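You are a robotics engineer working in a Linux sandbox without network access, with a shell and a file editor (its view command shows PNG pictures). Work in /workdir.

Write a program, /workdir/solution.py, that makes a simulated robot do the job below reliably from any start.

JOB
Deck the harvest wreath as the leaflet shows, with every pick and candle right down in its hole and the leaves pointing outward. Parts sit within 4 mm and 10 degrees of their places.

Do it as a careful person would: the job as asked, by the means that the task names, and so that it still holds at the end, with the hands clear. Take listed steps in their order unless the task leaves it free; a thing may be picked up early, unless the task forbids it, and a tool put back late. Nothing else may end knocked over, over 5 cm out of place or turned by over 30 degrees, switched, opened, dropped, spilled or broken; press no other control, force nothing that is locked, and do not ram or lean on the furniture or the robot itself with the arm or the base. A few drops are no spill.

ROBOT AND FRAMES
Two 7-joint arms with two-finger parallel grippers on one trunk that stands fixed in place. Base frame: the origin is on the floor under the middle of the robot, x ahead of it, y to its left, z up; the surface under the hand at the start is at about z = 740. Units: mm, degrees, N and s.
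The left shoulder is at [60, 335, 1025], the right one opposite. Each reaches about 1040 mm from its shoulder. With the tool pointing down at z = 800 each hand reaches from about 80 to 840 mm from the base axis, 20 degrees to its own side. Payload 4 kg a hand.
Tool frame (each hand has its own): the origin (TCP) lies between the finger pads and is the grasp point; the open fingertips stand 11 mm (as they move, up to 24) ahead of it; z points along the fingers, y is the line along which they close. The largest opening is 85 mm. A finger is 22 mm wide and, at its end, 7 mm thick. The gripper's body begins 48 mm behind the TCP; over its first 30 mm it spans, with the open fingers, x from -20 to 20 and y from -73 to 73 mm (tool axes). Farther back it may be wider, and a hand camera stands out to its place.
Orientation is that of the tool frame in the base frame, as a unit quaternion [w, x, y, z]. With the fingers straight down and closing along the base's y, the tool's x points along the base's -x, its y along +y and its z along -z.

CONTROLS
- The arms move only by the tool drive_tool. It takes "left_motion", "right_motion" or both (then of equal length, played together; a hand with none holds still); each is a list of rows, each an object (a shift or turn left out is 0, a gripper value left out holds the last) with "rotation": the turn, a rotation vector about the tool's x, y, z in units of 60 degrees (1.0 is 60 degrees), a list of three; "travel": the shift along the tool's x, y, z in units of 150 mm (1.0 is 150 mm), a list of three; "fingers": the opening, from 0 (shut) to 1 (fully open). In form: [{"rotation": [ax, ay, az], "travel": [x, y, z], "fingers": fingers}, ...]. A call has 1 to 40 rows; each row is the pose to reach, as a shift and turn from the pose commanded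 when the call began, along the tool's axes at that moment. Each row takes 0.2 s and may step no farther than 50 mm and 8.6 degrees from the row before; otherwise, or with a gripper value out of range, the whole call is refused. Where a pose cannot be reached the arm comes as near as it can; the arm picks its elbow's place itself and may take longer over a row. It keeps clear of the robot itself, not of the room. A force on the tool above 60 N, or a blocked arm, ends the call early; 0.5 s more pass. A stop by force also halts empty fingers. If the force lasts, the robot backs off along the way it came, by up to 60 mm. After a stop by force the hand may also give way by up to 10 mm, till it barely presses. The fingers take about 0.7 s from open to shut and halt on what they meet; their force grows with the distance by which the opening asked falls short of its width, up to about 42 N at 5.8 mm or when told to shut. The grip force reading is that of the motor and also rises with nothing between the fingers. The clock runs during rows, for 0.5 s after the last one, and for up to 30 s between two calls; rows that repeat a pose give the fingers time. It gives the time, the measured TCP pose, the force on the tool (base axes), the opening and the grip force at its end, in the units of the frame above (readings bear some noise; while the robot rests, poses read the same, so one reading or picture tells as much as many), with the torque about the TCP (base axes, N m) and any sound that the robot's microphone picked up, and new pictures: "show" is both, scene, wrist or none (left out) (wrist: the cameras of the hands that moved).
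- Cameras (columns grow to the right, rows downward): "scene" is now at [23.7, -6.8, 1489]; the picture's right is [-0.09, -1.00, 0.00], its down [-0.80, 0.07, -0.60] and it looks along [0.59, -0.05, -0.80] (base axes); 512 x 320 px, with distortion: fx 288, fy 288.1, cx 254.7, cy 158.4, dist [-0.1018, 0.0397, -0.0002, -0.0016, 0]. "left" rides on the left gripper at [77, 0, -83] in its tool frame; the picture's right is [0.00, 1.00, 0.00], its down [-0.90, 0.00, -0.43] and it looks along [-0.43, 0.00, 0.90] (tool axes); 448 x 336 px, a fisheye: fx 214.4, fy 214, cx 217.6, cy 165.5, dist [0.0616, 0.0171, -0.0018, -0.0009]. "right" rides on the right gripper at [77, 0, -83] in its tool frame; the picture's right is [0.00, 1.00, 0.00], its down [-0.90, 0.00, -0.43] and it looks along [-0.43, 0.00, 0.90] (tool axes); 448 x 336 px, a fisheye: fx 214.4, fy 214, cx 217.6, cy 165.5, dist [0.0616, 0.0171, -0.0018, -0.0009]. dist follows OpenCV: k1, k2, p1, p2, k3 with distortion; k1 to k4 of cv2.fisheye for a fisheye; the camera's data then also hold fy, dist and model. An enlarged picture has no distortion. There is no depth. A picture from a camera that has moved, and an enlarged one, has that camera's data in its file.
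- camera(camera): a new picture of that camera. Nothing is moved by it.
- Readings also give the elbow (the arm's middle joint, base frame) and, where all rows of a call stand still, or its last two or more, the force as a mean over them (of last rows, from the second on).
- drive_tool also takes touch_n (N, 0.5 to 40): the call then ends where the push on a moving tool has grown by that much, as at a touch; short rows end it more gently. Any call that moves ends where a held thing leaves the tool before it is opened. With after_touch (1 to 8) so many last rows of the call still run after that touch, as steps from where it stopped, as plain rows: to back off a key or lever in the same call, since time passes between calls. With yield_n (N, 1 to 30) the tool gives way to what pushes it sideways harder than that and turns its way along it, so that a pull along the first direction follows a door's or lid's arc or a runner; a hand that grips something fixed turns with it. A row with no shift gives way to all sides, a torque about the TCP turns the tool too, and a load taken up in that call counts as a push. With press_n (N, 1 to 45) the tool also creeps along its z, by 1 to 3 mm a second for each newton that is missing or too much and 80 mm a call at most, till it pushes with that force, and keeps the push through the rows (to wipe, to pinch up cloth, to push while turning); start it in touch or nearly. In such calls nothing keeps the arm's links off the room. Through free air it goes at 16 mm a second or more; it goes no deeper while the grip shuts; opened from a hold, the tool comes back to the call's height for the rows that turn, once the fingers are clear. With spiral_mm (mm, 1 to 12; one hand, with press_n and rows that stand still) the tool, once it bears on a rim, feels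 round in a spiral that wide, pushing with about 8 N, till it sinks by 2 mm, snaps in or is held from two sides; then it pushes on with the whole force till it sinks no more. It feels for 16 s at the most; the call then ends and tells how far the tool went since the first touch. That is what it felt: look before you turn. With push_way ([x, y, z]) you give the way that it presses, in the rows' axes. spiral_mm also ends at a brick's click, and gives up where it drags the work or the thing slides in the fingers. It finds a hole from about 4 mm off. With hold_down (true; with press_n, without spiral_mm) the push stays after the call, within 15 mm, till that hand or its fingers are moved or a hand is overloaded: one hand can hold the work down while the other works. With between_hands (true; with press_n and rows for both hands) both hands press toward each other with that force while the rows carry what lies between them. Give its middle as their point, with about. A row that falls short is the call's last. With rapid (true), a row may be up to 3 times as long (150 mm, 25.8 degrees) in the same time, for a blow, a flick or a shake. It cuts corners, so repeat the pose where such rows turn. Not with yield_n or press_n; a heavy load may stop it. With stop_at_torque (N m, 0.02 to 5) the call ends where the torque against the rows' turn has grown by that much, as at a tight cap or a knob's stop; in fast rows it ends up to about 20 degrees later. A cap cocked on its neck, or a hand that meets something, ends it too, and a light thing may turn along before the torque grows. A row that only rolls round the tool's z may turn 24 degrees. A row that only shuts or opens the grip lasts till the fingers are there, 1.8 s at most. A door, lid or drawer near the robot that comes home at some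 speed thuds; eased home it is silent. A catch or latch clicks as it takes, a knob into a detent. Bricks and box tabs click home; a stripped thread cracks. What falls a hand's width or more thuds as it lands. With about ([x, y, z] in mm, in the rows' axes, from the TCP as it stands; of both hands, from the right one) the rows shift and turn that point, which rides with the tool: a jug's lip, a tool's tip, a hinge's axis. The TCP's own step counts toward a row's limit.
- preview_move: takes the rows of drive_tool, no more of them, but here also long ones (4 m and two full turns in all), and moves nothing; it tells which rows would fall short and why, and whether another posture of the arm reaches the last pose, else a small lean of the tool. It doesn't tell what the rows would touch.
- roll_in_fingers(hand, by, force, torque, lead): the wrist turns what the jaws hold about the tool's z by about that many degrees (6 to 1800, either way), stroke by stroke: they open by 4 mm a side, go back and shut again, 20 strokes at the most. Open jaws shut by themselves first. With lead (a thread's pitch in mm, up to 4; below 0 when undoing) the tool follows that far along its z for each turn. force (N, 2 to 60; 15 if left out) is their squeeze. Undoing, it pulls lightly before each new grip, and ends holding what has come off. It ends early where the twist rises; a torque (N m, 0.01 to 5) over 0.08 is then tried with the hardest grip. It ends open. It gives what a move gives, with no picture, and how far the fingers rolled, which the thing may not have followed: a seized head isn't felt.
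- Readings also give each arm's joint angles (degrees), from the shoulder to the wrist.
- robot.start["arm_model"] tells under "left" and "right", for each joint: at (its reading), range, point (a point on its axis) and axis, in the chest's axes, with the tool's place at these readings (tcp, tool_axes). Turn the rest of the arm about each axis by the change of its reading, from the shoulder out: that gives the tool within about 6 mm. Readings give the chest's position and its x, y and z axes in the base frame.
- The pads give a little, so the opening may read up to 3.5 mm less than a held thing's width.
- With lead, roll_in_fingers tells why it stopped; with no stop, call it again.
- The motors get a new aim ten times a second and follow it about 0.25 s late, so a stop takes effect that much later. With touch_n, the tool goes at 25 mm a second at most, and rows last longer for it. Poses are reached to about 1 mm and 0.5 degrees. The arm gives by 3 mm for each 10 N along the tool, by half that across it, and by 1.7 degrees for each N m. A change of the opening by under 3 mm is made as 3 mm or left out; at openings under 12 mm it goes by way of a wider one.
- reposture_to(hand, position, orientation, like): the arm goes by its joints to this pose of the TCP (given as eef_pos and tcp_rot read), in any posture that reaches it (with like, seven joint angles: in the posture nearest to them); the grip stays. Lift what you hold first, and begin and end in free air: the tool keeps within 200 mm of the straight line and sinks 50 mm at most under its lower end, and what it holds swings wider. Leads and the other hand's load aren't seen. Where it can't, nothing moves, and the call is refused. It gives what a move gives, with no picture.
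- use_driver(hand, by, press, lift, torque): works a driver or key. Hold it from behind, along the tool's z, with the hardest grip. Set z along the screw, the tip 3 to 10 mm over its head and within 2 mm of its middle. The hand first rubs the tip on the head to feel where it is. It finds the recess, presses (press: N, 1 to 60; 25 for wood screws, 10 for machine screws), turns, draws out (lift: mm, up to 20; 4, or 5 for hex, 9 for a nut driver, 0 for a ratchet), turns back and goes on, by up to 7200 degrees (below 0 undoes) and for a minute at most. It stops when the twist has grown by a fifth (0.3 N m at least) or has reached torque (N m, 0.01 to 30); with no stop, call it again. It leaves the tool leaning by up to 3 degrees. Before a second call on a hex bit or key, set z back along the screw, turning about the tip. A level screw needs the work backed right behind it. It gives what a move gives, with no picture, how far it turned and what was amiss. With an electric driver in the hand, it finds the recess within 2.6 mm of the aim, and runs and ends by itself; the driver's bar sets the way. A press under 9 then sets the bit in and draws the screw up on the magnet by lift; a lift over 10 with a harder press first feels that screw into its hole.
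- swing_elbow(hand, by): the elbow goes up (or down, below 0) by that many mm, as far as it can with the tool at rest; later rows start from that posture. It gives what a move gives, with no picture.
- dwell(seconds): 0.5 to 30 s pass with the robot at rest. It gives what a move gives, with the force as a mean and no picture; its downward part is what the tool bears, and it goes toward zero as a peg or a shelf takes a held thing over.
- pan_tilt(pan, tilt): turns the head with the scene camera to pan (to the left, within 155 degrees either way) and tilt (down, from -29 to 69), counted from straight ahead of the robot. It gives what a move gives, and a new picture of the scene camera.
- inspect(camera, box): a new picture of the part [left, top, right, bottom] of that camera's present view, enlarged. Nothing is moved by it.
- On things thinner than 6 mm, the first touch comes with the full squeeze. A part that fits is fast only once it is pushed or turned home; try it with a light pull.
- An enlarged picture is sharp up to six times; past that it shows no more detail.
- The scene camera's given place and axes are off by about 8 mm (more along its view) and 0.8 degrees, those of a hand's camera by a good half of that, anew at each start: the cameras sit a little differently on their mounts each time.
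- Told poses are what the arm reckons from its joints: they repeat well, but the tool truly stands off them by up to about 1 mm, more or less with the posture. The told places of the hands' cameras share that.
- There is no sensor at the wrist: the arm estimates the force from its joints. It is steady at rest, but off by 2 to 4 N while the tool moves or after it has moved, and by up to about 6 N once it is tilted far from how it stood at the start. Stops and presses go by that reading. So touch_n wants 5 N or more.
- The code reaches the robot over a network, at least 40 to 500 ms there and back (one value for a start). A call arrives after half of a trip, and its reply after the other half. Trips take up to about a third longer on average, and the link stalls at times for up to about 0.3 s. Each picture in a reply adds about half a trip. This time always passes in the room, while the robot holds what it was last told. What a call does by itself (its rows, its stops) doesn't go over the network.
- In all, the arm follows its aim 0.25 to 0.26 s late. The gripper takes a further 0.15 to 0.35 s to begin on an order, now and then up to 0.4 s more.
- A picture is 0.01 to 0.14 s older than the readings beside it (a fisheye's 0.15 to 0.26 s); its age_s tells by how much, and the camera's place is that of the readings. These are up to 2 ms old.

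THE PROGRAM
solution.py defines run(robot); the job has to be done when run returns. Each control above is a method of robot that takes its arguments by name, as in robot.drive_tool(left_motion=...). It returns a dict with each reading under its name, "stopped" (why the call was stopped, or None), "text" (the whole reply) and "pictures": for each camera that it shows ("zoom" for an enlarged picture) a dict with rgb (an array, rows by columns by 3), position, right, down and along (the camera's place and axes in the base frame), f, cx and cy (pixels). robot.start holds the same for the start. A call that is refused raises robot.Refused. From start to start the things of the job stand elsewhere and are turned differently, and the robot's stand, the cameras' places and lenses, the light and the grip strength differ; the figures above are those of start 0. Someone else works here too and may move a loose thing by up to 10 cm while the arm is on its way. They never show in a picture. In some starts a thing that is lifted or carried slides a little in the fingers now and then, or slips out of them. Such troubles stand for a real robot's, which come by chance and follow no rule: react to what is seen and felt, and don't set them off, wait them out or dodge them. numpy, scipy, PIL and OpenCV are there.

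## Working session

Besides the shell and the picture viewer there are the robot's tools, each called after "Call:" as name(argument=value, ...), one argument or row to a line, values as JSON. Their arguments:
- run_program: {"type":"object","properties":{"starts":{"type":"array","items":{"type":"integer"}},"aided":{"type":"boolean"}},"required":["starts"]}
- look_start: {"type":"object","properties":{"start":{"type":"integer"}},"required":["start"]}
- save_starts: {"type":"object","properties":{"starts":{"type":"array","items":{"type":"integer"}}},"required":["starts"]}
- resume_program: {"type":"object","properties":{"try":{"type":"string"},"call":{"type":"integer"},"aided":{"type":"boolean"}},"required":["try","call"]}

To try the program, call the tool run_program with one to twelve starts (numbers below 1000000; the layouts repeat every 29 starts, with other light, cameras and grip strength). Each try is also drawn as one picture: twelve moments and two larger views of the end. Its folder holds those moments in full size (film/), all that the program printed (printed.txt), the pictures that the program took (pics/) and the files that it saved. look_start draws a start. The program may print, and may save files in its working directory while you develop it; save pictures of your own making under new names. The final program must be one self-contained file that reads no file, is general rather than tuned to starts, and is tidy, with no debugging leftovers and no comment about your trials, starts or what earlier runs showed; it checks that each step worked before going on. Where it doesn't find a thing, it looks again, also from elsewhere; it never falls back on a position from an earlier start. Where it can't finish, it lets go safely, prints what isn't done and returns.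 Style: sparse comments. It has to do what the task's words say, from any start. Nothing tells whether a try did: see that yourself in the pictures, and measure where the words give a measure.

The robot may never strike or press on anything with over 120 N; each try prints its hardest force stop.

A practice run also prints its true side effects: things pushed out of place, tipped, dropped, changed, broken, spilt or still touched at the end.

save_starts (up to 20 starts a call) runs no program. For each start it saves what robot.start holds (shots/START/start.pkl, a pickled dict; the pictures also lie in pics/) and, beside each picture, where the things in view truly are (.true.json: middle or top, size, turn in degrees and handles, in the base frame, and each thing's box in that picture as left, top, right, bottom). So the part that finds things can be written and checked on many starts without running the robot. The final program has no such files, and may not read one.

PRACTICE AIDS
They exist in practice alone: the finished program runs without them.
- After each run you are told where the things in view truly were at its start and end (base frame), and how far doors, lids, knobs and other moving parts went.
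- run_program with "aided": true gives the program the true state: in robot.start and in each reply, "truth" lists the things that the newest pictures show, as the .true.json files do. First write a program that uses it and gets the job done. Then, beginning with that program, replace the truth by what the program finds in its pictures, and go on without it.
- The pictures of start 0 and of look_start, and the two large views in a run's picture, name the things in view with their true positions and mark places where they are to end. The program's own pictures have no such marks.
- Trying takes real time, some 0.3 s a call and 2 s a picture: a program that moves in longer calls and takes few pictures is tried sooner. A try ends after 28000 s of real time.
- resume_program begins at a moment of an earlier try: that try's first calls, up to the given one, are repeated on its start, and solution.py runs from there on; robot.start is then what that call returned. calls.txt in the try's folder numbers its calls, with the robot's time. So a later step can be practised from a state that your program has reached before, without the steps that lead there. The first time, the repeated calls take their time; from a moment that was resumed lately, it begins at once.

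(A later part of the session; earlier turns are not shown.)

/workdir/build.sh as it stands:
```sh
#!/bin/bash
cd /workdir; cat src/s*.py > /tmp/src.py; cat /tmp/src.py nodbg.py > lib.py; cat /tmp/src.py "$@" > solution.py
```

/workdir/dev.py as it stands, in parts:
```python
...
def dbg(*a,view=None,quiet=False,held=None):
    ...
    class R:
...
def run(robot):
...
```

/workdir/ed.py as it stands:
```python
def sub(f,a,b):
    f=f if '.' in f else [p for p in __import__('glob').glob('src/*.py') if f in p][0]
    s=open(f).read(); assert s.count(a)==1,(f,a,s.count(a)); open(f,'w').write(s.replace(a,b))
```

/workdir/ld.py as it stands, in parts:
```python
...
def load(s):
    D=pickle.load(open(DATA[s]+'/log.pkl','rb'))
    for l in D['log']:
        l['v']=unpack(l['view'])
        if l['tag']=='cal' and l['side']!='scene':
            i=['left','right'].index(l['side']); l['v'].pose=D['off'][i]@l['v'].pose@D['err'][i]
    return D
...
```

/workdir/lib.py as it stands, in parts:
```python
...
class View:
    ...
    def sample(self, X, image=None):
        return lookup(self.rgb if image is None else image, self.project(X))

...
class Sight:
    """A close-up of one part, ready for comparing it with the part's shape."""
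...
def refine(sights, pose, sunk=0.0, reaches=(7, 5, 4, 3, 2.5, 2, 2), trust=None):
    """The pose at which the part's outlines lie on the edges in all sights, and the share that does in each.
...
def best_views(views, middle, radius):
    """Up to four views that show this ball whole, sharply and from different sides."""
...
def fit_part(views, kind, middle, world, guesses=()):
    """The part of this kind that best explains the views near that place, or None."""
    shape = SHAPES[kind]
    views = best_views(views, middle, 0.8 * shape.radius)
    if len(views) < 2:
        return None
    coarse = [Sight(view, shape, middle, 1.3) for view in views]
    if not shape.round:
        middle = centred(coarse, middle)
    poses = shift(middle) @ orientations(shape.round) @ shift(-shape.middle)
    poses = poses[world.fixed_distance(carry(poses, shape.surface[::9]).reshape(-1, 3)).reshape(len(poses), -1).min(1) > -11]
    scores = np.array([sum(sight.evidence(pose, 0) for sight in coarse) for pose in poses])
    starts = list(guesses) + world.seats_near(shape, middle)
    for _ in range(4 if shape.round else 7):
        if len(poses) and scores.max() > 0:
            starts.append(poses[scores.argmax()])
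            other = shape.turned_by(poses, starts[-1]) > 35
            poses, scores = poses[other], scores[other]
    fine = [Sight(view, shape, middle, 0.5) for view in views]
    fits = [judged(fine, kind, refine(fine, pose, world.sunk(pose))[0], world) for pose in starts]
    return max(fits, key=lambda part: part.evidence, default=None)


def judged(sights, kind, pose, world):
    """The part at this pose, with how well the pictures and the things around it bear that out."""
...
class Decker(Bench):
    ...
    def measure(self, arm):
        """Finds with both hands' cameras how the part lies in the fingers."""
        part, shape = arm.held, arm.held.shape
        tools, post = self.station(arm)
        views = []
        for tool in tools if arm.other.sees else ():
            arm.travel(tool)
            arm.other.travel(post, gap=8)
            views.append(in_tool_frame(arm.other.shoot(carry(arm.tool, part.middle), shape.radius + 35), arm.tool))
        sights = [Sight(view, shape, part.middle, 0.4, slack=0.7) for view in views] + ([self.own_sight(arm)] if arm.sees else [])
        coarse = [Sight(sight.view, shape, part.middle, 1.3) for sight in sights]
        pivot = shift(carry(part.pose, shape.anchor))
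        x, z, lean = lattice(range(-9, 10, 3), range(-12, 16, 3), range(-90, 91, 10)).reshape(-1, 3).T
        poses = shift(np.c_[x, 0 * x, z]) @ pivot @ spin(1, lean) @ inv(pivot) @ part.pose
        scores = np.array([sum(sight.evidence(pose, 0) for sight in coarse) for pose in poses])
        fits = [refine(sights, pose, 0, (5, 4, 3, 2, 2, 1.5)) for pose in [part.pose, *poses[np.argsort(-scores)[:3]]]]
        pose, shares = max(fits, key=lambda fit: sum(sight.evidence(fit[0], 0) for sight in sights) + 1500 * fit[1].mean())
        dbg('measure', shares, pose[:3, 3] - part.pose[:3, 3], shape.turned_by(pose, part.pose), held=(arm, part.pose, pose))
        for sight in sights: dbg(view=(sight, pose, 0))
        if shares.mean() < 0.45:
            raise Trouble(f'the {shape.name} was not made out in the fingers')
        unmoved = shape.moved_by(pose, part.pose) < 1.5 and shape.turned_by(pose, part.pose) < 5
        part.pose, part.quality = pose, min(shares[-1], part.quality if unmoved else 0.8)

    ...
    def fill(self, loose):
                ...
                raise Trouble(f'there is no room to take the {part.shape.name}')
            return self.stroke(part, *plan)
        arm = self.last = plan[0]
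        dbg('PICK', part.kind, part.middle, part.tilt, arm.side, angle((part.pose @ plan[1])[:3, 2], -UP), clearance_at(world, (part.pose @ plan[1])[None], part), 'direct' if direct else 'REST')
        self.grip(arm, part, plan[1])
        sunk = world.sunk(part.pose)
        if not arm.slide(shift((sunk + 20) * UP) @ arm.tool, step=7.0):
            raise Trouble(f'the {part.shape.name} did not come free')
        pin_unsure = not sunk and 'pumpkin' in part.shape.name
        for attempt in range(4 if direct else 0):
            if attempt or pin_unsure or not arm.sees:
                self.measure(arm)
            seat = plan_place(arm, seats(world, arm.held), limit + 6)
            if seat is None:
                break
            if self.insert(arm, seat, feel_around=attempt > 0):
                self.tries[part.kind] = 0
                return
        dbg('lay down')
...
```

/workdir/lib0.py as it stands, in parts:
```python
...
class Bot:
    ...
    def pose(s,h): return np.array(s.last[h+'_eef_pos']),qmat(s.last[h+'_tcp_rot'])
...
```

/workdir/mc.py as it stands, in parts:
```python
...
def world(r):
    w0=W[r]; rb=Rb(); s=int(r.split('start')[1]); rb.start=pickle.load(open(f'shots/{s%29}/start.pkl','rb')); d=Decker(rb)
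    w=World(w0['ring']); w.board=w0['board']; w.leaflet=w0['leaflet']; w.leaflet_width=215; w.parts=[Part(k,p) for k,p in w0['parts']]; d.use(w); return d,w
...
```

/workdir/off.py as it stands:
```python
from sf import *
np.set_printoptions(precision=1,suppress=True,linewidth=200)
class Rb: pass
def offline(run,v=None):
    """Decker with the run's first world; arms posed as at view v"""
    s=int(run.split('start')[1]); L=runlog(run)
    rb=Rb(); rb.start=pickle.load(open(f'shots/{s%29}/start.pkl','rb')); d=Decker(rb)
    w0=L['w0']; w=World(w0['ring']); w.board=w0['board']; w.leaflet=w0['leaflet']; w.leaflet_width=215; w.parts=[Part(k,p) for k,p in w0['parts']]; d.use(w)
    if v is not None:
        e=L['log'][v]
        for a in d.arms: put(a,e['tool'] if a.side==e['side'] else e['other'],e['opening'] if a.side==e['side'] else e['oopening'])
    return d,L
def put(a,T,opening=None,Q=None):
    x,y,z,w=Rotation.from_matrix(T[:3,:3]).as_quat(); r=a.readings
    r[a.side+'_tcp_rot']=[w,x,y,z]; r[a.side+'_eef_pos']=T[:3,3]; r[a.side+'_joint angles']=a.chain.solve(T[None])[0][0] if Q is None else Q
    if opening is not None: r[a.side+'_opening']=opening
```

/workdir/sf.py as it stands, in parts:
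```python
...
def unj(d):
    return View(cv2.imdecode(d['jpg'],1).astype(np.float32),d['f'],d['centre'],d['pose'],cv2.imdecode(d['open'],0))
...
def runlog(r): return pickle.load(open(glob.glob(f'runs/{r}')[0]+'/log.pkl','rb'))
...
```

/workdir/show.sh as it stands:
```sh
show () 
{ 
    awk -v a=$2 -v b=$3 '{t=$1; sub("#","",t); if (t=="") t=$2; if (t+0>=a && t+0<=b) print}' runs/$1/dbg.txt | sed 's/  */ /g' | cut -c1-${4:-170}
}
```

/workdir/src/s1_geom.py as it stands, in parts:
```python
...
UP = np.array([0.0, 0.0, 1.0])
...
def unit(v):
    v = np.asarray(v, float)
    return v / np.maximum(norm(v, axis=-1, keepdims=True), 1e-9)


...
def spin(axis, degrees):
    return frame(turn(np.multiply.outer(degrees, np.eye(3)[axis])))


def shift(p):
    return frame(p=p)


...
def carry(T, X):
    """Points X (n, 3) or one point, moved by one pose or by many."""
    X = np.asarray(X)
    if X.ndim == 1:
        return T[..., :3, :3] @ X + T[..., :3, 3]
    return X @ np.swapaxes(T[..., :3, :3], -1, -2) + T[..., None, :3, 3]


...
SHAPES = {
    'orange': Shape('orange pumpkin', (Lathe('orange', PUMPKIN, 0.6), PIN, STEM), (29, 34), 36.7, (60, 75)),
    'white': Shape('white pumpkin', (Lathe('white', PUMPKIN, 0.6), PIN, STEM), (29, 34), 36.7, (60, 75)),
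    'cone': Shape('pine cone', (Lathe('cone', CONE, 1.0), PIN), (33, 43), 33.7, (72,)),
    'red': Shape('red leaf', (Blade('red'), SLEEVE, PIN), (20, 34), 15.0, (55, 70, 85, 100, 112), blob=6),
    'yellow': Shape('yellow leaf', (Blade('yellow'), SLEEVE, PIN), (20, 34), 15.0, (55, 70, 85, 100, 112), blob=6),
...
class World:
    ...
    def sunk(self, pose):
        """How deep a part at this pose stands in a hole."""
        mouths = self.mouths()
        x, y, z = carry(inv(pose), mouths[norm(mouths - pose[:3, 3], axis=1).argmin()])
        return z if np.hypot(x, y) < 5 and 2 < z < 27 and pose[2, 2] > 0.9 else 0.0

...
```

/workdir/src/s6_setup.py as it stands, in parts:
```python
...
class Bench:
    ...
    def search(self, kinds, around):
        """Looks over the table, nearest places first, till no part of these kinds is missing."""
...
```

```bash
cd /workdir; export OMP_NUM_THREADS=1; python sm.py 029; for s in 88 89 171; do echo == $s; grep -E -A4 "STROKE|RESEAT|no room" runs/029_start$s/dbg.txt | grep -E "STROKE|RESEAT|no room|add|stroked|seat|ring" | sed 's/  */ /g; s/ c *[0-9]* v[0-9]* f[0-9]*//' | cut -c1-120 | tail -32; done
```

```text
88(L1) t2130 pick26 rest8 meas3 miss2 reseat1 trouble5 lost0 | BAD beeswax14:e1 dz0 yaw0 t180 leaves -2/5 -2/5 -2/5 -4/5 dz 1 ring [604.0, -9.0] | The wreath is decked.
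89(L2) t1964 pick25 rest7 meas6 miss0 reseat0 trouble4 lost5 | OK  leaves 2/5 4/5 6/5 4/5 dz 1 ring [615.0, -21.0] | The wreath is decked.
171(L26) t2151 pick22 rest6 meas6 miss0 reseat0 trouble2 lost2 | OK  leaves 0/5 -2/0 -4/2 2/5 dz 1 ring [608.0, -18.0] | The wreath is decked.
== 88
 1290 STROKE yellow [ 561.86 -122.54 795.42] right 20.00 [-35.83 -1.98 0. ]
 1304 stroked [ 0.07 -0.45 -0.48] [2. 1.7 0.6]
 1322 add True yellow [ 553.89 -120.81 795.57] 3.88 0.93 1251.56
 1406 STROKE candle [499.93 129.32 759.53] left 0.00 [ 19.63 -19.96 0. ]
 1417 stroked [ 0.37 -0.01 0.32] [ 0. -0.7 -0.8]
 1431 add False candle [511.8 118. 750.76] 70.86 0.19 -3595.06
 1444 add True candle [520.47 112.95 760.07] 89.83 0.81 1469.41
 1444 STROKE candle [520.47 112.95 760.07] left 0.00 [ 19.63 -19.96 0. ]
 1460 stroked [-10.97 12.06 0.46] [-1.1 0. 0. ]
 1479 TROUBLE there is no room to take the candle
 1496 add True candle [528.49 106.68 759.4 ] 89.68 0.75 1552.59
 1578 STROKE candle [429.39 47.7 754.56] left 0.00 [28. -0.24 0. ]
 1591 stroked [-25.89 -2.01 4.51] [-0.7 0.3 -0.7]
 1624 STROKE candle [394.57 89.59 750.89] left 0.00 [28. -0.24 0. ]
 1638 stroked [0.72 0.2 4.47] [-2. -0.7 1. ]
 1653 add False candle [414.71 78.73 751.36] 91.52 0.47 1505.90
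 1775 TROUBLE there is no room to take the candle
 1788 add True candle [528.31 106.06 759.38] 90.38 0.70 1264.51
 1788 STROKE candle [528.31 106.06 759.38] left 20.00 [-14. 24.25 0. ]
 1801 stroked [0.87 0.31 0.99] [-2.2 -2.1 -1.4]
 1820 add True candle [528.15 105.88 758.97] 90.21 0.85 1598.30
 1820 STROKE candle [528.15 105.88 758.97] left 20.00 [-24.25 14. 0. ]
 1839 stroked [ 0.08 -0.07 -0.23] [-0.7 -2.2 -2.1]
 1857 add True candle [526.4 109.01 758.84] 90.19 0.87 1667.08
 1857 STROKE candle [526.4 109.01 758.84] left 0.00 [-19.8 19.8 0. ]
 1874 stroked [1.59 1.05 0.88] [ 2. -0.3 5.1]
 1890 add True candle [518.98 120.16 759.01] 90.56 0.83 1502.49
 1890 STROKE candle [518.98 120.16 759.01] left 0.00 [-27.05 7.25 0. ]
 1903 stroked [3.14 0.75 4.59] [2.7 0.6 3.4]
 2075 RESEAT candle 14 [0.74 3.81 0. ] left 0.00 [11.4]
 2109 add True candle [676.68 63.2 799.72] 0.00 0.97 1351.11
# 2122 seat orange 8 [ 0.23 -0.3 0. ] 0.99
== 89
 192 STROKE orange [603.3 19.32 766.99] left 0.00 [-0.01 28. 0. ]
 210 stroked [ -0.52 -12.29 6.37] [ 0.3 -1.5 1.7]
 230 STROKE orange [603.05 29.55 766.97] left 0.00 [-0.01 28. 0. ]
 244 stroked [ -0.46 -21.92 7.04] [-0.2 0.8 1.2]
 612 STROKE cone [ 477.87 -129.67 764.81] right 0.00 [19.79 19.8 0. ]
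 624 stroked [-15.13 -18.37 3.65] [-0.5 -0.7 2.4]
 639 STROKE cone [ 480.27 -127.76 764.53] right 0.00 [19.79 19.8 0. ]
 652 stroked [-13.82 -16.28 3.23] [-1. 0.4 1.4]
 1112 STROKE yellow [ 564.95 -130.2 795.55] right 20.00 [-32.83 -2.16 0. ]
 1125 stroked [ 0.39 -0.19 1.03] [0.8 1.8 1.4]
 1144 add True yellow [ 558.94 -129.65 795.02] 2.72 0.93 1215.60
 1235 STROKE candle [478.34 107.86 758.31] left 0.00 [ 19.8 -19.79 0. ]
 1247 stroked [ 0.61 -0.21 -0.24] [-0.3 0.6 0.9]
 1264 add False candle [483.43 106.56 732.41] 107.34 0.01 -12101.70
 1277 add True candle [493.69 82.67 759.17] 89.50 0.80 1683.20
 1277 STROKE candle [493.69 82.67 759.17] left 0.00 [ 19.8 -19.79 0. ]
 1290 stroked [-5.33 5.09 -0. ] [-0.3 -0.8 1.3]
 1338 TROUBLE there is no room to take the candle
 1357 add True candle [506.83 69.27 758.91] 89.20 0.85 1715.60
 1402 STROKE candle [446.67 59.68 755.22] left 0.00 [28. 0.01 0. ]
 1416 stroked [-10.78 -2.95 4.64] [ 1.3 -0.6 2.1]
 1451 STROKE candle [506.83 69.27 758.91] left 20.00 [28. 0.01 0. ]
 1467 stroked [-24.9 -1.33 1.01] [-0.4 -1.2 3. ]
 1486 TROUBLE there is no room to take the candle
 1502 add True candle [507.57 69.86 758.82] 89.52 0.78 1520.37
 1592 STROKE candle [507.57 69.86 758.82] left 0.00 [-24.25 14. 0. ]
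 1607 stroked [2.16 1.46 1.54] [4.8 1.3 6.5]
 1631 add True candle [496.91 77.62 758.86] 89.98 0.79 1317.14
== 171
 1265 stroked [ 0.19 -0.19 0.22] [ 0.5 0.2 -1.8]
 1282 add True yellow [644.56 102.07 795.97] 6.73 0.91 1310.79
 1312 STROKE yellow [644.59 102.34 795.81] left 0.00 [28.14 3.55 0. ]
 1326 stroked [ 0.22 0.09 -0.78] [ 0.8 -0.3 -0.8]
 1342 add True yellow [655.35 98.57 795.86] 5.60 0.89 1231.85
 1443 STROKE candle [522.19 109.53 759.32] left 0.00 [ 19.79 -19.8 0. ]
 1456 stroked [-8.9 9.36 0.48] [ 0.3 -0.1 -0.9]
 1474 STROKE candle [534.06 99.45 759.28] right 40.00 [ 19.79 -19.8 0. ]
 1500 stroked [-6.26 8.95 3.97] [-2.9 0.1 1.7]
 1530 TROUBLE there is no room to take the candle
 1548 add True candle [534.28 99.47 759.02] 89.93 0.89 1829.07
 1602 STROKE candle [455.92 52.22 758. ] left 0.00 [28. -0. 0.]
 1615 stroked [-0. -0.87 2.65] [-3.1 0.3 5.9]
 1631 add True candle [457.22 51.94 757.62] 102.06 0.96 1302.04
 1631 STROKE candle [457.22 51.94 757.62] left 20.00 [28. -0. 0.]
 1644 stroked [-1.94 -1.28 1.8 ] [-4.4 -1.2 4. ]
 1658 add True candle [457.4 51.95 757.79] 102.17 0.97 1250.29
 1751 TROUBLE there is no room to take the candle
 1771 add True candle [535.16 99.92 759.46] 90.28 0.69 1361.19
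 1807 STROKE candle [535.16 99.92 759.46] left 20.00 [-19.8 19.8 0. ]
 1825 stroked [0.54 0.59 0.37] [-0.7 -1.3 -0.7]
 1847 add True candle [532.44 102.26 759.54] 89.79 0.98 1817.60
 1847 STROKE candle [532.44 102.26 759.54] left 0.00 [-14. 24.25 0. ]
 1863 stroked [-0.63 -0.06 1.06] [-1.1 0.1 2.8]
 1879 add True candle [525.25 113.04 760.57] 90.02 0.91 1572.57
 2031 STROKE red [492.24 16.49 795.51] left 20.00 [-9.91 52.81 0. ]
 2052 stroked [ 0.69 -0.11 -0.7 ] [-0.2 -1.7 -1.6]
 2068 add True red [495.57 31.86 796.99] 3.77 0.90 1188.12
 2101 STROKE yellow [659.71 95.34 796.01] left 0.00 [-16.82 31.09 0. ]
 2113 stroked [0.3 0.01 0.02] [ 0.9 -1.4 -0.7]
 2127 add True yellow [655.19 96.88 795.68] 4.95 0.94 1345.29
# 2142 seat orange 0 [ 0.67 -0.27 0. ] 0.87
```

```bash
cd /workdir; source show.sh; show 029_start88 1885 2130 140 | grep -v "seat \|stop"; grep -h "TROUBLE.*candle" runs/01[4789]*/dbg.txt runs/028*/dbg.txt | cut -c20-90 | sed 's/^.*TROUBLE//' | sort | uniq -c
```

```text
 1890 c 73 v211 f63 add True candle [518.98 120.16 759.01] 90.56 0.83 1502.49
 1890 c 76 v211 f63 STROKE candle [518.98 120.16 759.01] left 0.00 [-27.05 7.25 0. ]
 1901 c 76 v211 f63 touch [ 0.3 -0.7 4.79] [-1.8 -1.3 0.4]
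 1903 c 76 v211 f63 stroked [3.14 0.75 4.59] [2.7 0.6 3.4]
# 1909 c 76 v211 f63 reposture left True [ 14. 42. 8. 78. -23. 74. -5.] [-10. 49. -39. 77. 9. 71. -30.]
# 1923 c 77 v213 f63 reposture left True [-52. 69. -78. 109. 48. 39. 91.] [-37. 46. -41. 109. -21. 31. 153.]
 1928 c 77 v214 f63 add True candle [515.13 125.06 759.2 ] 90.45 0.96 1553.10
 1928 c 78 v214 f63 PICK candle [515.13 125.06 759.2 ] 90.45 left 20.58 [-2.98] REST
# 1940 c 78 v215 f64 confirm candle 1.00 [-0.09 -0.55 -0.3 ] 0.90
# 1946 c 78 v215 f64 grip 20.80 [ 0.5 -1.6 -0.4] [-0.21 -0.18 -0.33]
 1948 c 78 v215 f64 lay down
# 1951 c 78 v215 f64 reposture left True [ 24. 39. 17. 84. -29. 71. -28.] [ -9. 45. -41. 82. 9. 66. -60.]
 1997 c 79 v218 f64 add True candle [369.11 -38.53 750.85] 89.96 0.93 1856.74
 1997 c 79 v218 f64 PICK candle [369.11 -38.53 750.85] 89.96 right 29.98 [0.6] direct
# 2004 c 79 v219 f65 confirm candle 1.00 [ 0.29 0.28 -0.46] 0.98
# 2010 c 79 v219 f65 grip 20.80 [2.8 0.4 2.3] [-0.47 0.12 -0.16]
# 2025 c 80 v220 f65 rims [2] [2] 0.62
# 2025 c 80 v221 f66 own 0.78 0.21 0.27 [-0.25 -0.15 0.19]
# 2034 c 80 v221 f66 insert 2 0.40 [0.08 0.4 ] [ 0.1 -0.3 4.1]
# 2039 c 80 v222 f67 confirm candle 0.97 [-0.12 0.13 -0.5 ] 0.27
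 2075 c 81 v228 f67 add True candle [676.75 63.16 800.19] 0.00 0.99 1291.76
 2075 c 82 v228 f67 RESEAT candle 14 [0.74 3.81 0. ] left 0.00 [11.4]
# 2081 c 82 v229 f68 confirm candle 1.00 [ 0.03 -0.13 0.07] 0.00
# 2087 c 82 v229 f68 grip 20.80 [-0.6 -0.6 0.8] [ 0.17 0.03 -0.56]
 2109 c 82 v232 f68 add True candle [676.68 63.2 799.72] 0.00 0.97 1351.11
 2130 c 84 v235 f68 END
      1  no way to take the candle
```

```bash
cd /workdir && source show.sh; show 029_start88 1500 1775 130 | grep -v "seat \|stop\|reposture"; export OMP_NUM_THREADS=1; python - <<'EOF'
from sf import *
L=runlog('029_start88')
print([(i,e['tag'],round(e['t'])) for i,e in enumerate(L['log']) if 1540<e['t']<1775])
EOF
```

```text
# 1509 c 60 v172 f54 confirm candle 0.87 [0.45 0.02 0.11] 0.01
# 1516 c 60 v172 f54 grip 20.80 [-2.2 1.7 -1.1] [-0.11 0.01 0.05]
 1518 c 60 v172 f54 lay down
 1578 c 61 v175 f54 add True candle [429.39 47.7 754.56] 83.42 0.95 1706.81
 1578 c 62 v175 f54 STROKE candle [429.39 47.7 754.56] left 0.00 [28. -0.24 0. ]
 1589 c 62 v175 f54 touch [ 0.01 -0.65 4.01] [-0.1 -0.2 -0.5]
 1591 c 62 v175 f54 stroked [-25.89 -2.01 4.51] [-0.7 0.3 -0.7]
 1609 c 62 v178 f54 add False candle [434.79 50.31 727.75] 89.10 0.01 -5672.66
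 1624 c 63 v181 f54 add True candle [394.57 89.59 750.89] 89.67 0.86 1771.92
 1624 c 63 v181 f54 STROKE candle [394.57 89.59 750.89] left 0.00 [28. -0.24 0. ]
 1635 c 64 v181 f54 touch [-0.28 -0.03 6.37] [-1.4 -1.2 0.5]
 1638 c 64 v181 f54 stroked [0.72 0.2 4.47] [-2. -0.7 1. ]
 1653 c 64 v184 f54 add False candle [414.71 78.73 751.36] 91.52 0.47 1505.90
 1665 c 64 v187 f54 add True candle [415.41 78.79 750.67] 89.98 0.88 1510.16
 1665 c 64 v187 f54 HOOK done
 1665 c 65 v187 f54 PICK candle [415.41 78.79 750.67] 89.98 left 20.42 [-0.54] direct
# 1674 c 65 v188 f55 confirm candle 0.82 [-0.07 -0.14 -0.2 ] 1.19
# 1680 c 65 v188 f55 grip 20.80 [-0.2 -0.7 1.8] [ 0.07 -0.47 -0. ]
# 1691 c 65 v189 f55 rims [2 6] [2] 0.75
# 1691 c 65 v190 f56 own 1.00 0.49 0.21 [-0.33 0.37 -0.1 ]
 1699 c 65 v190 f56 firm 14 2.75
 1700 c 65 v190 f56 insert 14 2.65 [-0.29 -1.01] [-4. -6. 9.2]
# 1706 c 66 v191 f57 confirm candle 1.00 [ 0.05 -0.74 2.47] 0.98
 1706 c 66 v191 f57 PICK candle [645.14 267.19 789.83] 0.00 left 0.00 [16.] direct
# 1717 c 66 v192 f58 confirm candle 1.00 [ 0.37 -0.51 -0.2 ] 0.01
# 1723 c 66 v192 f58 grip 20.80 [-2. -1.5 -0.1] [-0.3 -0.06 -0.33]
# 1730 c 66 v193 f58 rims [10] [10] 0.75
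# 1730 c 66 v194 f59 own 0.78 0.37 0.81 [-1.04 0.45 -0.13]
# 1736 c 66 v194 f59 insert 10 -1.52 [0.27 0.3 ] [-0.7 -0.8 -2.1]
 1741 c 66 v195 f60 confirm candle 0.57 [-0.43 -0.9 -0.44] 0.85
 1741 c 67 v195 f60 PICK candle [710.06 266.7 789.7 ] 0.00 left 10.00 [39.] direct
# 1748 c 67 v196 f61 confirm candle 1.00 [ 0.04 -0.27 0.01] 0.00
# 1755 c 67 v196 f61 grip 20.80 [-0.5 -1.3 -0.1] [ 0.27 0.35 -0.52]
# 1762 c 67 v197 f61 rims [6] [6] 0.03
# 1762 c 67 v198 f62 own 0.93 0.19 0.44 [-0.57 -0.22 -0.16]
# 1770 c 67 v198 f62 insert 6 -1.40 [-0.15 0.45] [-1. 0.3 -1.1]
# 1775 c 67 v199 f63 confirm candle 1.00 [-0.16 -0.76 0.02] 0.87
 1775 c 67 v199 f63 TROUBLE there is no room to take the candle
[(172, 'examine', 1568), (173, 'examine', 1573), (174, 'examine', 1578), (175, 'examine', 1596), (176, 'examine', 1604), (177, 'examine', 1609), (178, 'search', 1612), (179, 'search', 1617), (180, 'search', 1624), (181, 'examine', 1643), (182, 'examine', 1648), (183, 'examine', 1653), (184, 'search', 1656), (185, 'search', 1660), (186, 'search', 1665), (187, 'confirm', 1674), (188, 'insert', 1691), (189, 'own_sight', 1691), (190, 'confirm', 1706), (191, 'confirm', 1717), (192, 'insert', 1730), (193, 'own_sight', 1730), (194, 'confirm', 1741), (195, 'confirm', 1748), (196, 'insert', 1762), (197, 'own_sight', 1762)]
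```

```bash
cd /workdir && export OMP_NUM_THREADS=1; python sf.py 029_start88 v:172-174,181-186 f:55-57,63-66 4 330
```

```text
(no output)
```

View /workdir/v/a.png

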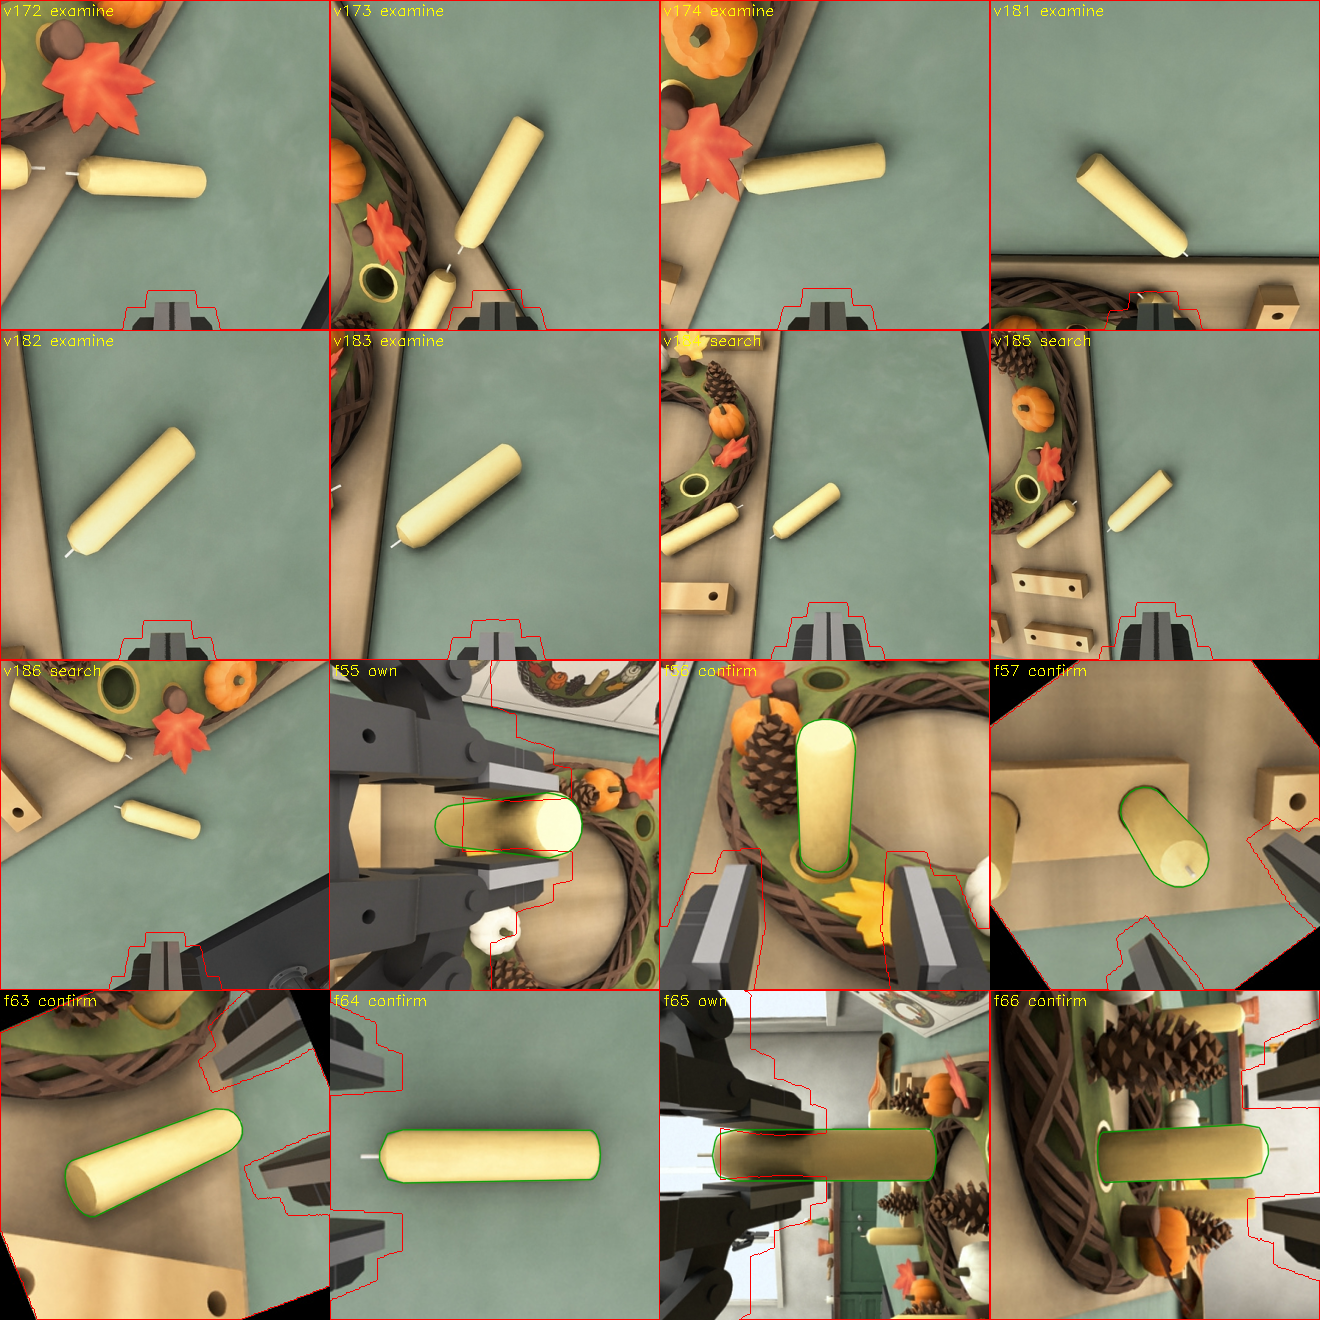

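```bash
cd /workdir && python - <<'EOF'
from ed import sub
sub('s3','''def fit_part(views''','''def wick_contrast(sight, pose):
    """How clearly a bright thread stands out from the top of a candle at this pose."""
    thread = carry(pose, np.outer(np.arange(89.5, 94), UP))
    across = np.outer(np.arange(-4, 4.1, 0.5), unit(np.cross(pose[:3, 2], thread[0] - sight.view.eye)))
    blue = sight.view.sample(thread + across[:, None])[..., 2]
    return np.median(np.minimum(blue[4:-4] - blue[:-8], blue[4:-4] - blue[8:]), axis=1).max()


def right_way_round(sights, pose):
    """A candle's pose, turned end for end if the wick shows at what was taken for its foot."""
    reversed_pose = pose @ shift(85 * UP) @ spin(0, 180.0)
    lead = np.mean([wick_contrast(sight, reversed_pose) - wick_contrast(sight, pose) for sight in sights])
    return refine(sights, reversed_pose)[0] if lead > 5 else pose


def fit_part(views''')
EOF
./build.sh dev.py; cat > t13.py <<'EOF'
from off import *
import os,re
from multiprocessing import Pool
def f(run):
    d,L=offline(run); w=d.world; w.parts=[]; out=[]
    for l in open(f'runs/{run}/dbg.txt'):
        m=re.search(r'v(\d+) f\d+ add True candle \[(.*?)\] (\S+)',l)
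        if not m: continue
        v=int(m[1]); mid=np.array(m[2].split(),float)
        views=[unj(e['view']) for e in L['log'][v-3:v]]
        p=fit_part(views,'candle',mid,w)
        if p is None: continue
        S=[Sight(x,p.shape,p.middle,0.5) for x in best_views(views,p.middle,35)]
        fl=p.pose@shift(85*UP)@spin(0,180.)
        a=[wick_contrast(s,p.pose) for s in S]; b=[wick_contrast(s,fl) for s in S]
        out.append('%s v%d %s t%.0f %s %s %+.0f'%(run[:3]+run[9:],v,L['log'][v-1]['tag'][:3],p.tilt,np.round(a).astype(int).tolist(),np.round(b).astype(int).tolist(),np.mean(a)-np.mean(b)))
    return out
runs=[os.path.basename(r) for g in ('019','029') for r in sorted(glob.glob('runs/'+g+'*')) if 'start90' not in r]
with Pool(2) as P: R=sum(P.map(f,runs),[])
R.sort(key=lambda s:float(s.split()[-1])); print(len(R)); print('\n'.join(R[:22])); print(R[len(R)//2])
EOF
export OMP_NUM_THREADS=1; python t13.py
```

```text
57
029171 v186 exa t78 [3, 5, -6] [56, 130, 66] -83
02988 v232 exa t0 [1, 1, 0] [5, -1, 2] -1
02988 v228 exa t1 [1, 0, 0] [2, 1, -4] +1
01989 v175 exa t118 [65, 114, -14] [0, 1, 0] +54
01991 v157 exa t90 [36, 6, 123] [-1, -1, 2] +55
01989 v183 exa t118 [81, 108, -4] [1, 0, 0] +62
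01991 v174 exa t90 [93, 60, 58] [-1, -2, 2] +71
02988 v167 exa t90 [68, 10, 140] [1, 2, 0] +72
02988 v211 exa t90 [126, 5, 85] [0, -2, 1] +73
029171 v204 exa t90 [123, 87, -1] [-2, -4, -9] +74
01989 v179 exa t118 [112, -2, 108] [-3, -3, -1] +75
02989 v213 exa t90 [23, 111, 94] [-1, 1, 2] +76
01991 v161 exa t90 [111, 56, 70] [3, 0, 0] +78
02988 v157 exa t90 [125, 106, 1] [0, 0, -6] +80
02988 v175 exa t83 [134, -1, 103] [2, -5, -1] +80
029171 v182 exa t90 [39, 93, 108] [-2, -1, -1] +81
01991 v154 exa t90 [51, 88, 111] [-2, 0, -2] +85
02988 v202 exa t90 [90, 102, 72] [4, 0, -2] +87
01991 v171 exa t90 [84, 123, 61] [0, 4, -1] +88
02989 v192 exa t90 [101, 118, 51] [-4, 1, -2] +92
01991 v168 sea t90 [63, 117] [-6, -1] +93
029171 v170 sea t91 [128, 74, 75] [-5, 2, -5] +95
029171 v189 exa t102 [84, 89, 119] [-1, 0, 1] +97
```

```bash
cd /workdir && python - <<'EOF'
from ed import sub
sub('s3','''    fits = [judged(fine, kind, refine(fine, pose, world.sunk(pose))[0], world) for pose in starts]
    return max(fits, key=lambda part: part.evidence, default=None)
''','''    poses = [refine(fine, pose, world.sunk(pose))[0] for pose in starts]
    fits = [judged(fine, kind, right_way_round(fine, pose), world) for pose in poses]
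    return max(fits, key=lambda part: part.evidence, default=None)
''')
sub('s3','''    """A candle's pose, turned end for end if the wick shows at what was taken for its foot."""
    reversed_pose = pose @ shift(85 * UP) @ spin(0, 180.0)
''','''    """The pose; for a candle, turned end for end if the wick shows at what was taken for its foot."""
    if sights[0].shape is not SHAPES['candle']:
        return pose
    reversed_pose = pose @ shift(85 * UP) @ spin(0, 180.0)
''')
sub('s3','if lead > 5 else','if lead > 10 else')
sub('s7','''        part.pose, part.quality = pose, min(shares[-1]''','''        part.pose, part.quality = right_way_round(sights, pose), min(shares[-1]''')
sub('s7','''        pin_unsure = not sunk and 'pumpkin' in part.shape.name
''','''        unsure = not arm.sees or (part.shape.round and not sunk)
''')
sub('s7','''            if attempt or pin_unsure or not arm.sees:''','''            if attempt or unsure:''')
EOF
./build.sh dev.py; export OMP_NUM_THREADS=1; python - <<'EOF'
from off import *
L=runlog('029_start88'); pose=L['fits'][54]['pose']; sh=SHAPES['candle']
S=[Sight(unj(e['view']),sh,carry(pose,sh.middle),0.5) for e in L['log'][184:187]]
print(pose[:3,2],right_way_round(S,pose)[:3,2])
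# standing candles in racks must not be flipped
import glob,os
w=[]
for run in sorted(glob.glob('runs/028*')):
    d,L=offline(os.path.basename(run)); views=[unj(e['view']) for e in L['log'] if e['tag']=='survey']
    for p in d.world.parts:
        if p.kind=='candle':
            S=[Sight(x,p.shape,p.middle,0.5) for x in best_views(views,p.middle,35)]; fl=p.pose@shift(85*UP)@spin(0,180.)
            w.append((np.mean([wick_contrast(s,p.pose) for s in S]),np.mean([wick_contrast(s,fl) for s in S])))
print(np.percentile(w,[0,10,50,100],axis=0).T)
EOF
```

```text
[-0.8 -0.7  0. ] [0.8 0.7 0. ]
[[ 0.3  1.6  4.8 35. ]
 [-4.3 -2.2  0.1  2.1]]
```

Call:
look_start(
  start=182,
)

```text
t: 0.0
left_eef_pos: [440.9, 132.2, 1053.9]
left_tcp_rot: [0.0, -0.002, 1.0, -0.001]
left_contact_force: [0.0, 0.0, 0.0]
left_ft_torque: [0.0, 0.0, 0.0]
left_opening: 85.3
left_grasp_force: 0.0
left_joint angles: [5.6, 19.5, -30.7, 84.3, 9.9, 78.9, 143.1]
left_elbow: [197.0, 322.9, 1422.0]
right_eef_pos: [423.3, -179.9, 1094.2]
right_tcp_rot: [0.001, 0.0, 1.0, 0.0]
right_contact_force: [0.0, 0.0, 0.0]
right_ft_torque: [0.0, 0.0, 0.0]
right_opening: 85.3
right_grasp_force: 0.0
right_joint angles: [-13.0, 16.2, -47.4, 84.1, 11.9, 84.8, 145.6]
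right_elbow: [167.8, -362.0, 1429.9]
chest position: [-0.1, -0.0, 1024.7]
chest axes: [[1.0, 0.0004, 0.0], [-0.0004, 1.0, 0.0], [0.0, 0.0, 1.0]]
head pan, tilt: [1.0, 54.6]
pictures: runs/030_start182/pics/000_scene.png, runs/030_start182/pics/000_right.png, runs/030_start182/pics/000_left.png
```

```bash
cd /workdir; rm -rf src_v4; cp -r src src_v4; ls runs/028_start182/film | head -20; python -m pyflakes --version; python -m pycodestyle --version
```

```text
00_0s.png
01_35s.png
02_79s.png
03_108s.png
04_168s.png
05_236s.png
06_326s.png
07_451s.png
08_620s.png
09_726s.png
10_849s.png
11_951s.png
python3.13: No module named pyflakes
python3.13: No module named pycodestyle
```

View /workdir/runs/030_start182/pics/000_scene.png

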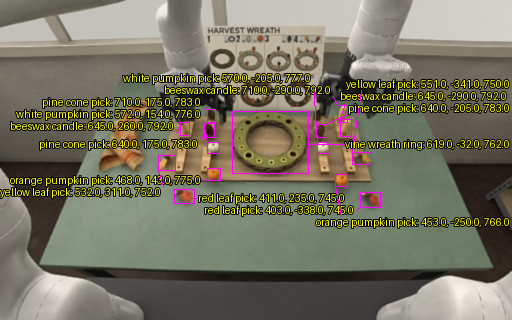

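View /workdir/runs/028_start182/film.png

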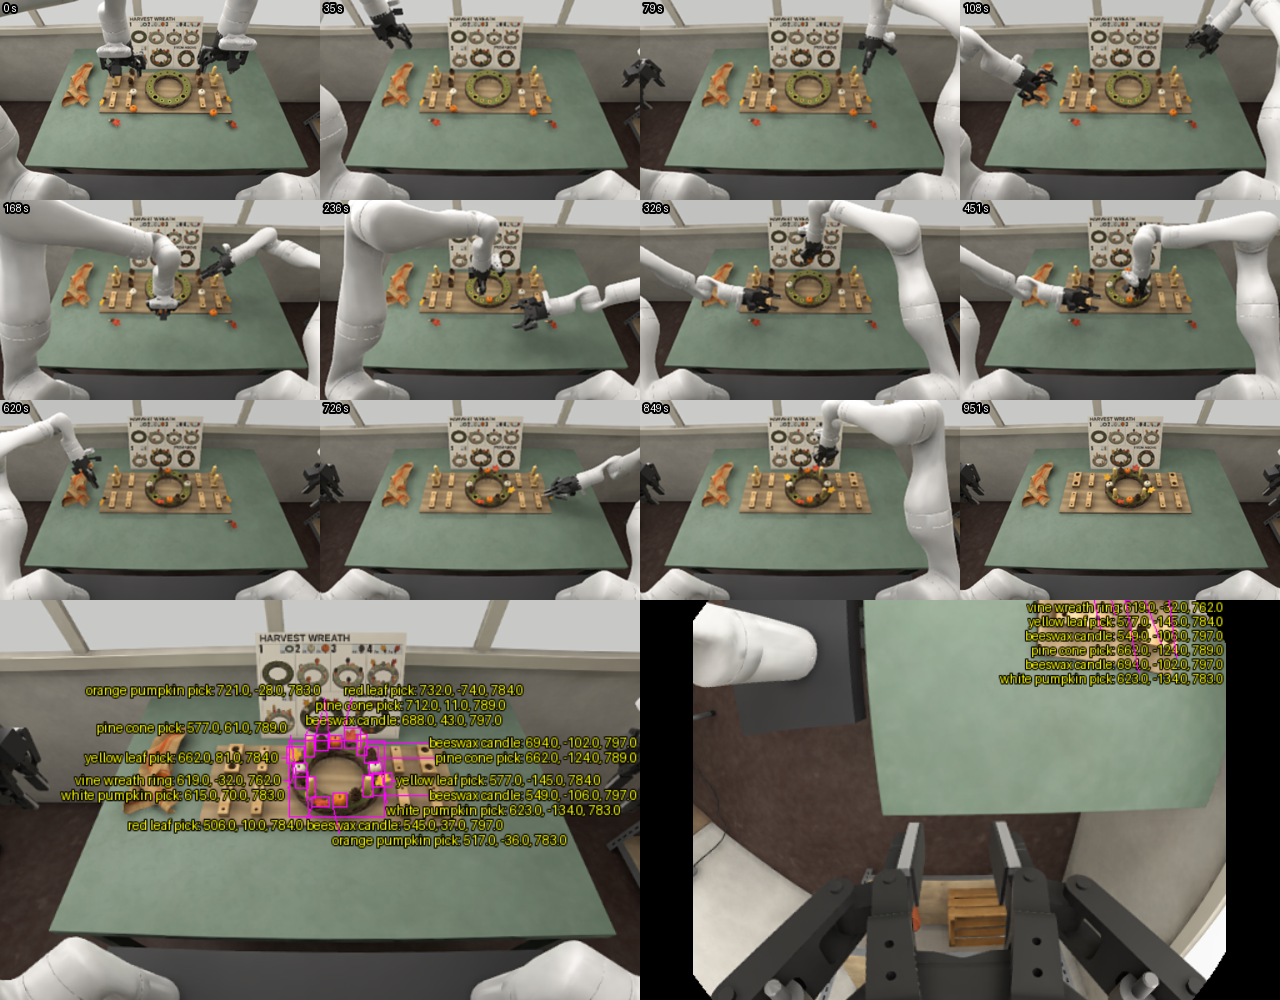

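```bash
cd /workdir && python - <<'EOF'
import glob,json,collections
o=collections.defaultdict(list)
for d in glob.glob('shots/*'):
    s=int(d.split('/')[1]); j=json.load(open(d+'/pics/000_scene.true.json'))
    T=j if isinstance(j,list) else j.get('things',j)
    r=[t for t in T if 'ring' in t['name']][0]; o[s%29].append((round(r['yaw']),tuple(round(x) for x in r['centre'][:2])))
for k in sorted(o): print(k,sorted(set(o[k])))
print(r)
EOF
```

```text
0 [(-90, (607, -6))]
1 [(-90, (603, -8)), (-90, (603, -7))]
2 [(-90, (605, -15))]
3 [(-90, (605, -15))]
4 [(85, (601, -33))]
5 [(-93, (604, -4))]
6 [(-90, (605, -15))]
7 [(-90, (605, -115))]
8 [(2, (619, -32))]
9 [(-90, (705, -72))]
10 [(5, (666, -26))]
11 [(-91, (612, -60))]
12 [(-90, (605, 35))]
13 [(-90, (617, -129)), (-90, (617, -128))]
14 [(-90, (620, -19))]
15 [(-90, (605, -15))]
16 [(-90, (605, -15))]
17 [(-90, (607, -22)), (-90, (607, -21))]
18 [(-91, (663, 69)), (-91, (663, 70))]
19 [(-90, (705, -65))]
20 [(-89, (702, -24))]
21 [(-90, (705, -15))]
22 [(-90, (605, -115))]
23 [(179, (672, -32))]
24 [(-92, (609, -67))]
25 [(-90, (605, -65))]
26 [(-90, (605, -15))]
27 [(178, (620, -2))]
28 [(-90, (605, -15))]
{'name': 'vine wreath ring', 'centre': [619.0, -32.0, 762.0], 'size': [260.0, 260.0, 26.0], 'yaw': 2.0, 'tilt': 0, 'foot_top_z': [749.0, 775.0], 'box': [234, 117, 300, 172]}
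```

```bash
cd /workdir && python - <<'EOF'
import cv2,numpy as np
a=cv2.imread('runs/028_start182/leaflet.jpg'); b=cv2.imread('runs/028_start182/end.jpg'); c=cv2.imread('runs/028_start110/leaflet.jpg'); d=cv2.imread('runs/028_start110/end.jpg')
print(a.shape,b.shape)
r=lambda x:cv2.resize(x,(768,480),interpolation=cv2.INTER_CUBIC)
cv2.imwrite('v/a.png',np.vstack([np.hstack([r(a),r(b)]),np.hstack([r(c),r(d)])]))
EOF
```

```text
(320, 512, 3) (320, 512, 3)
```

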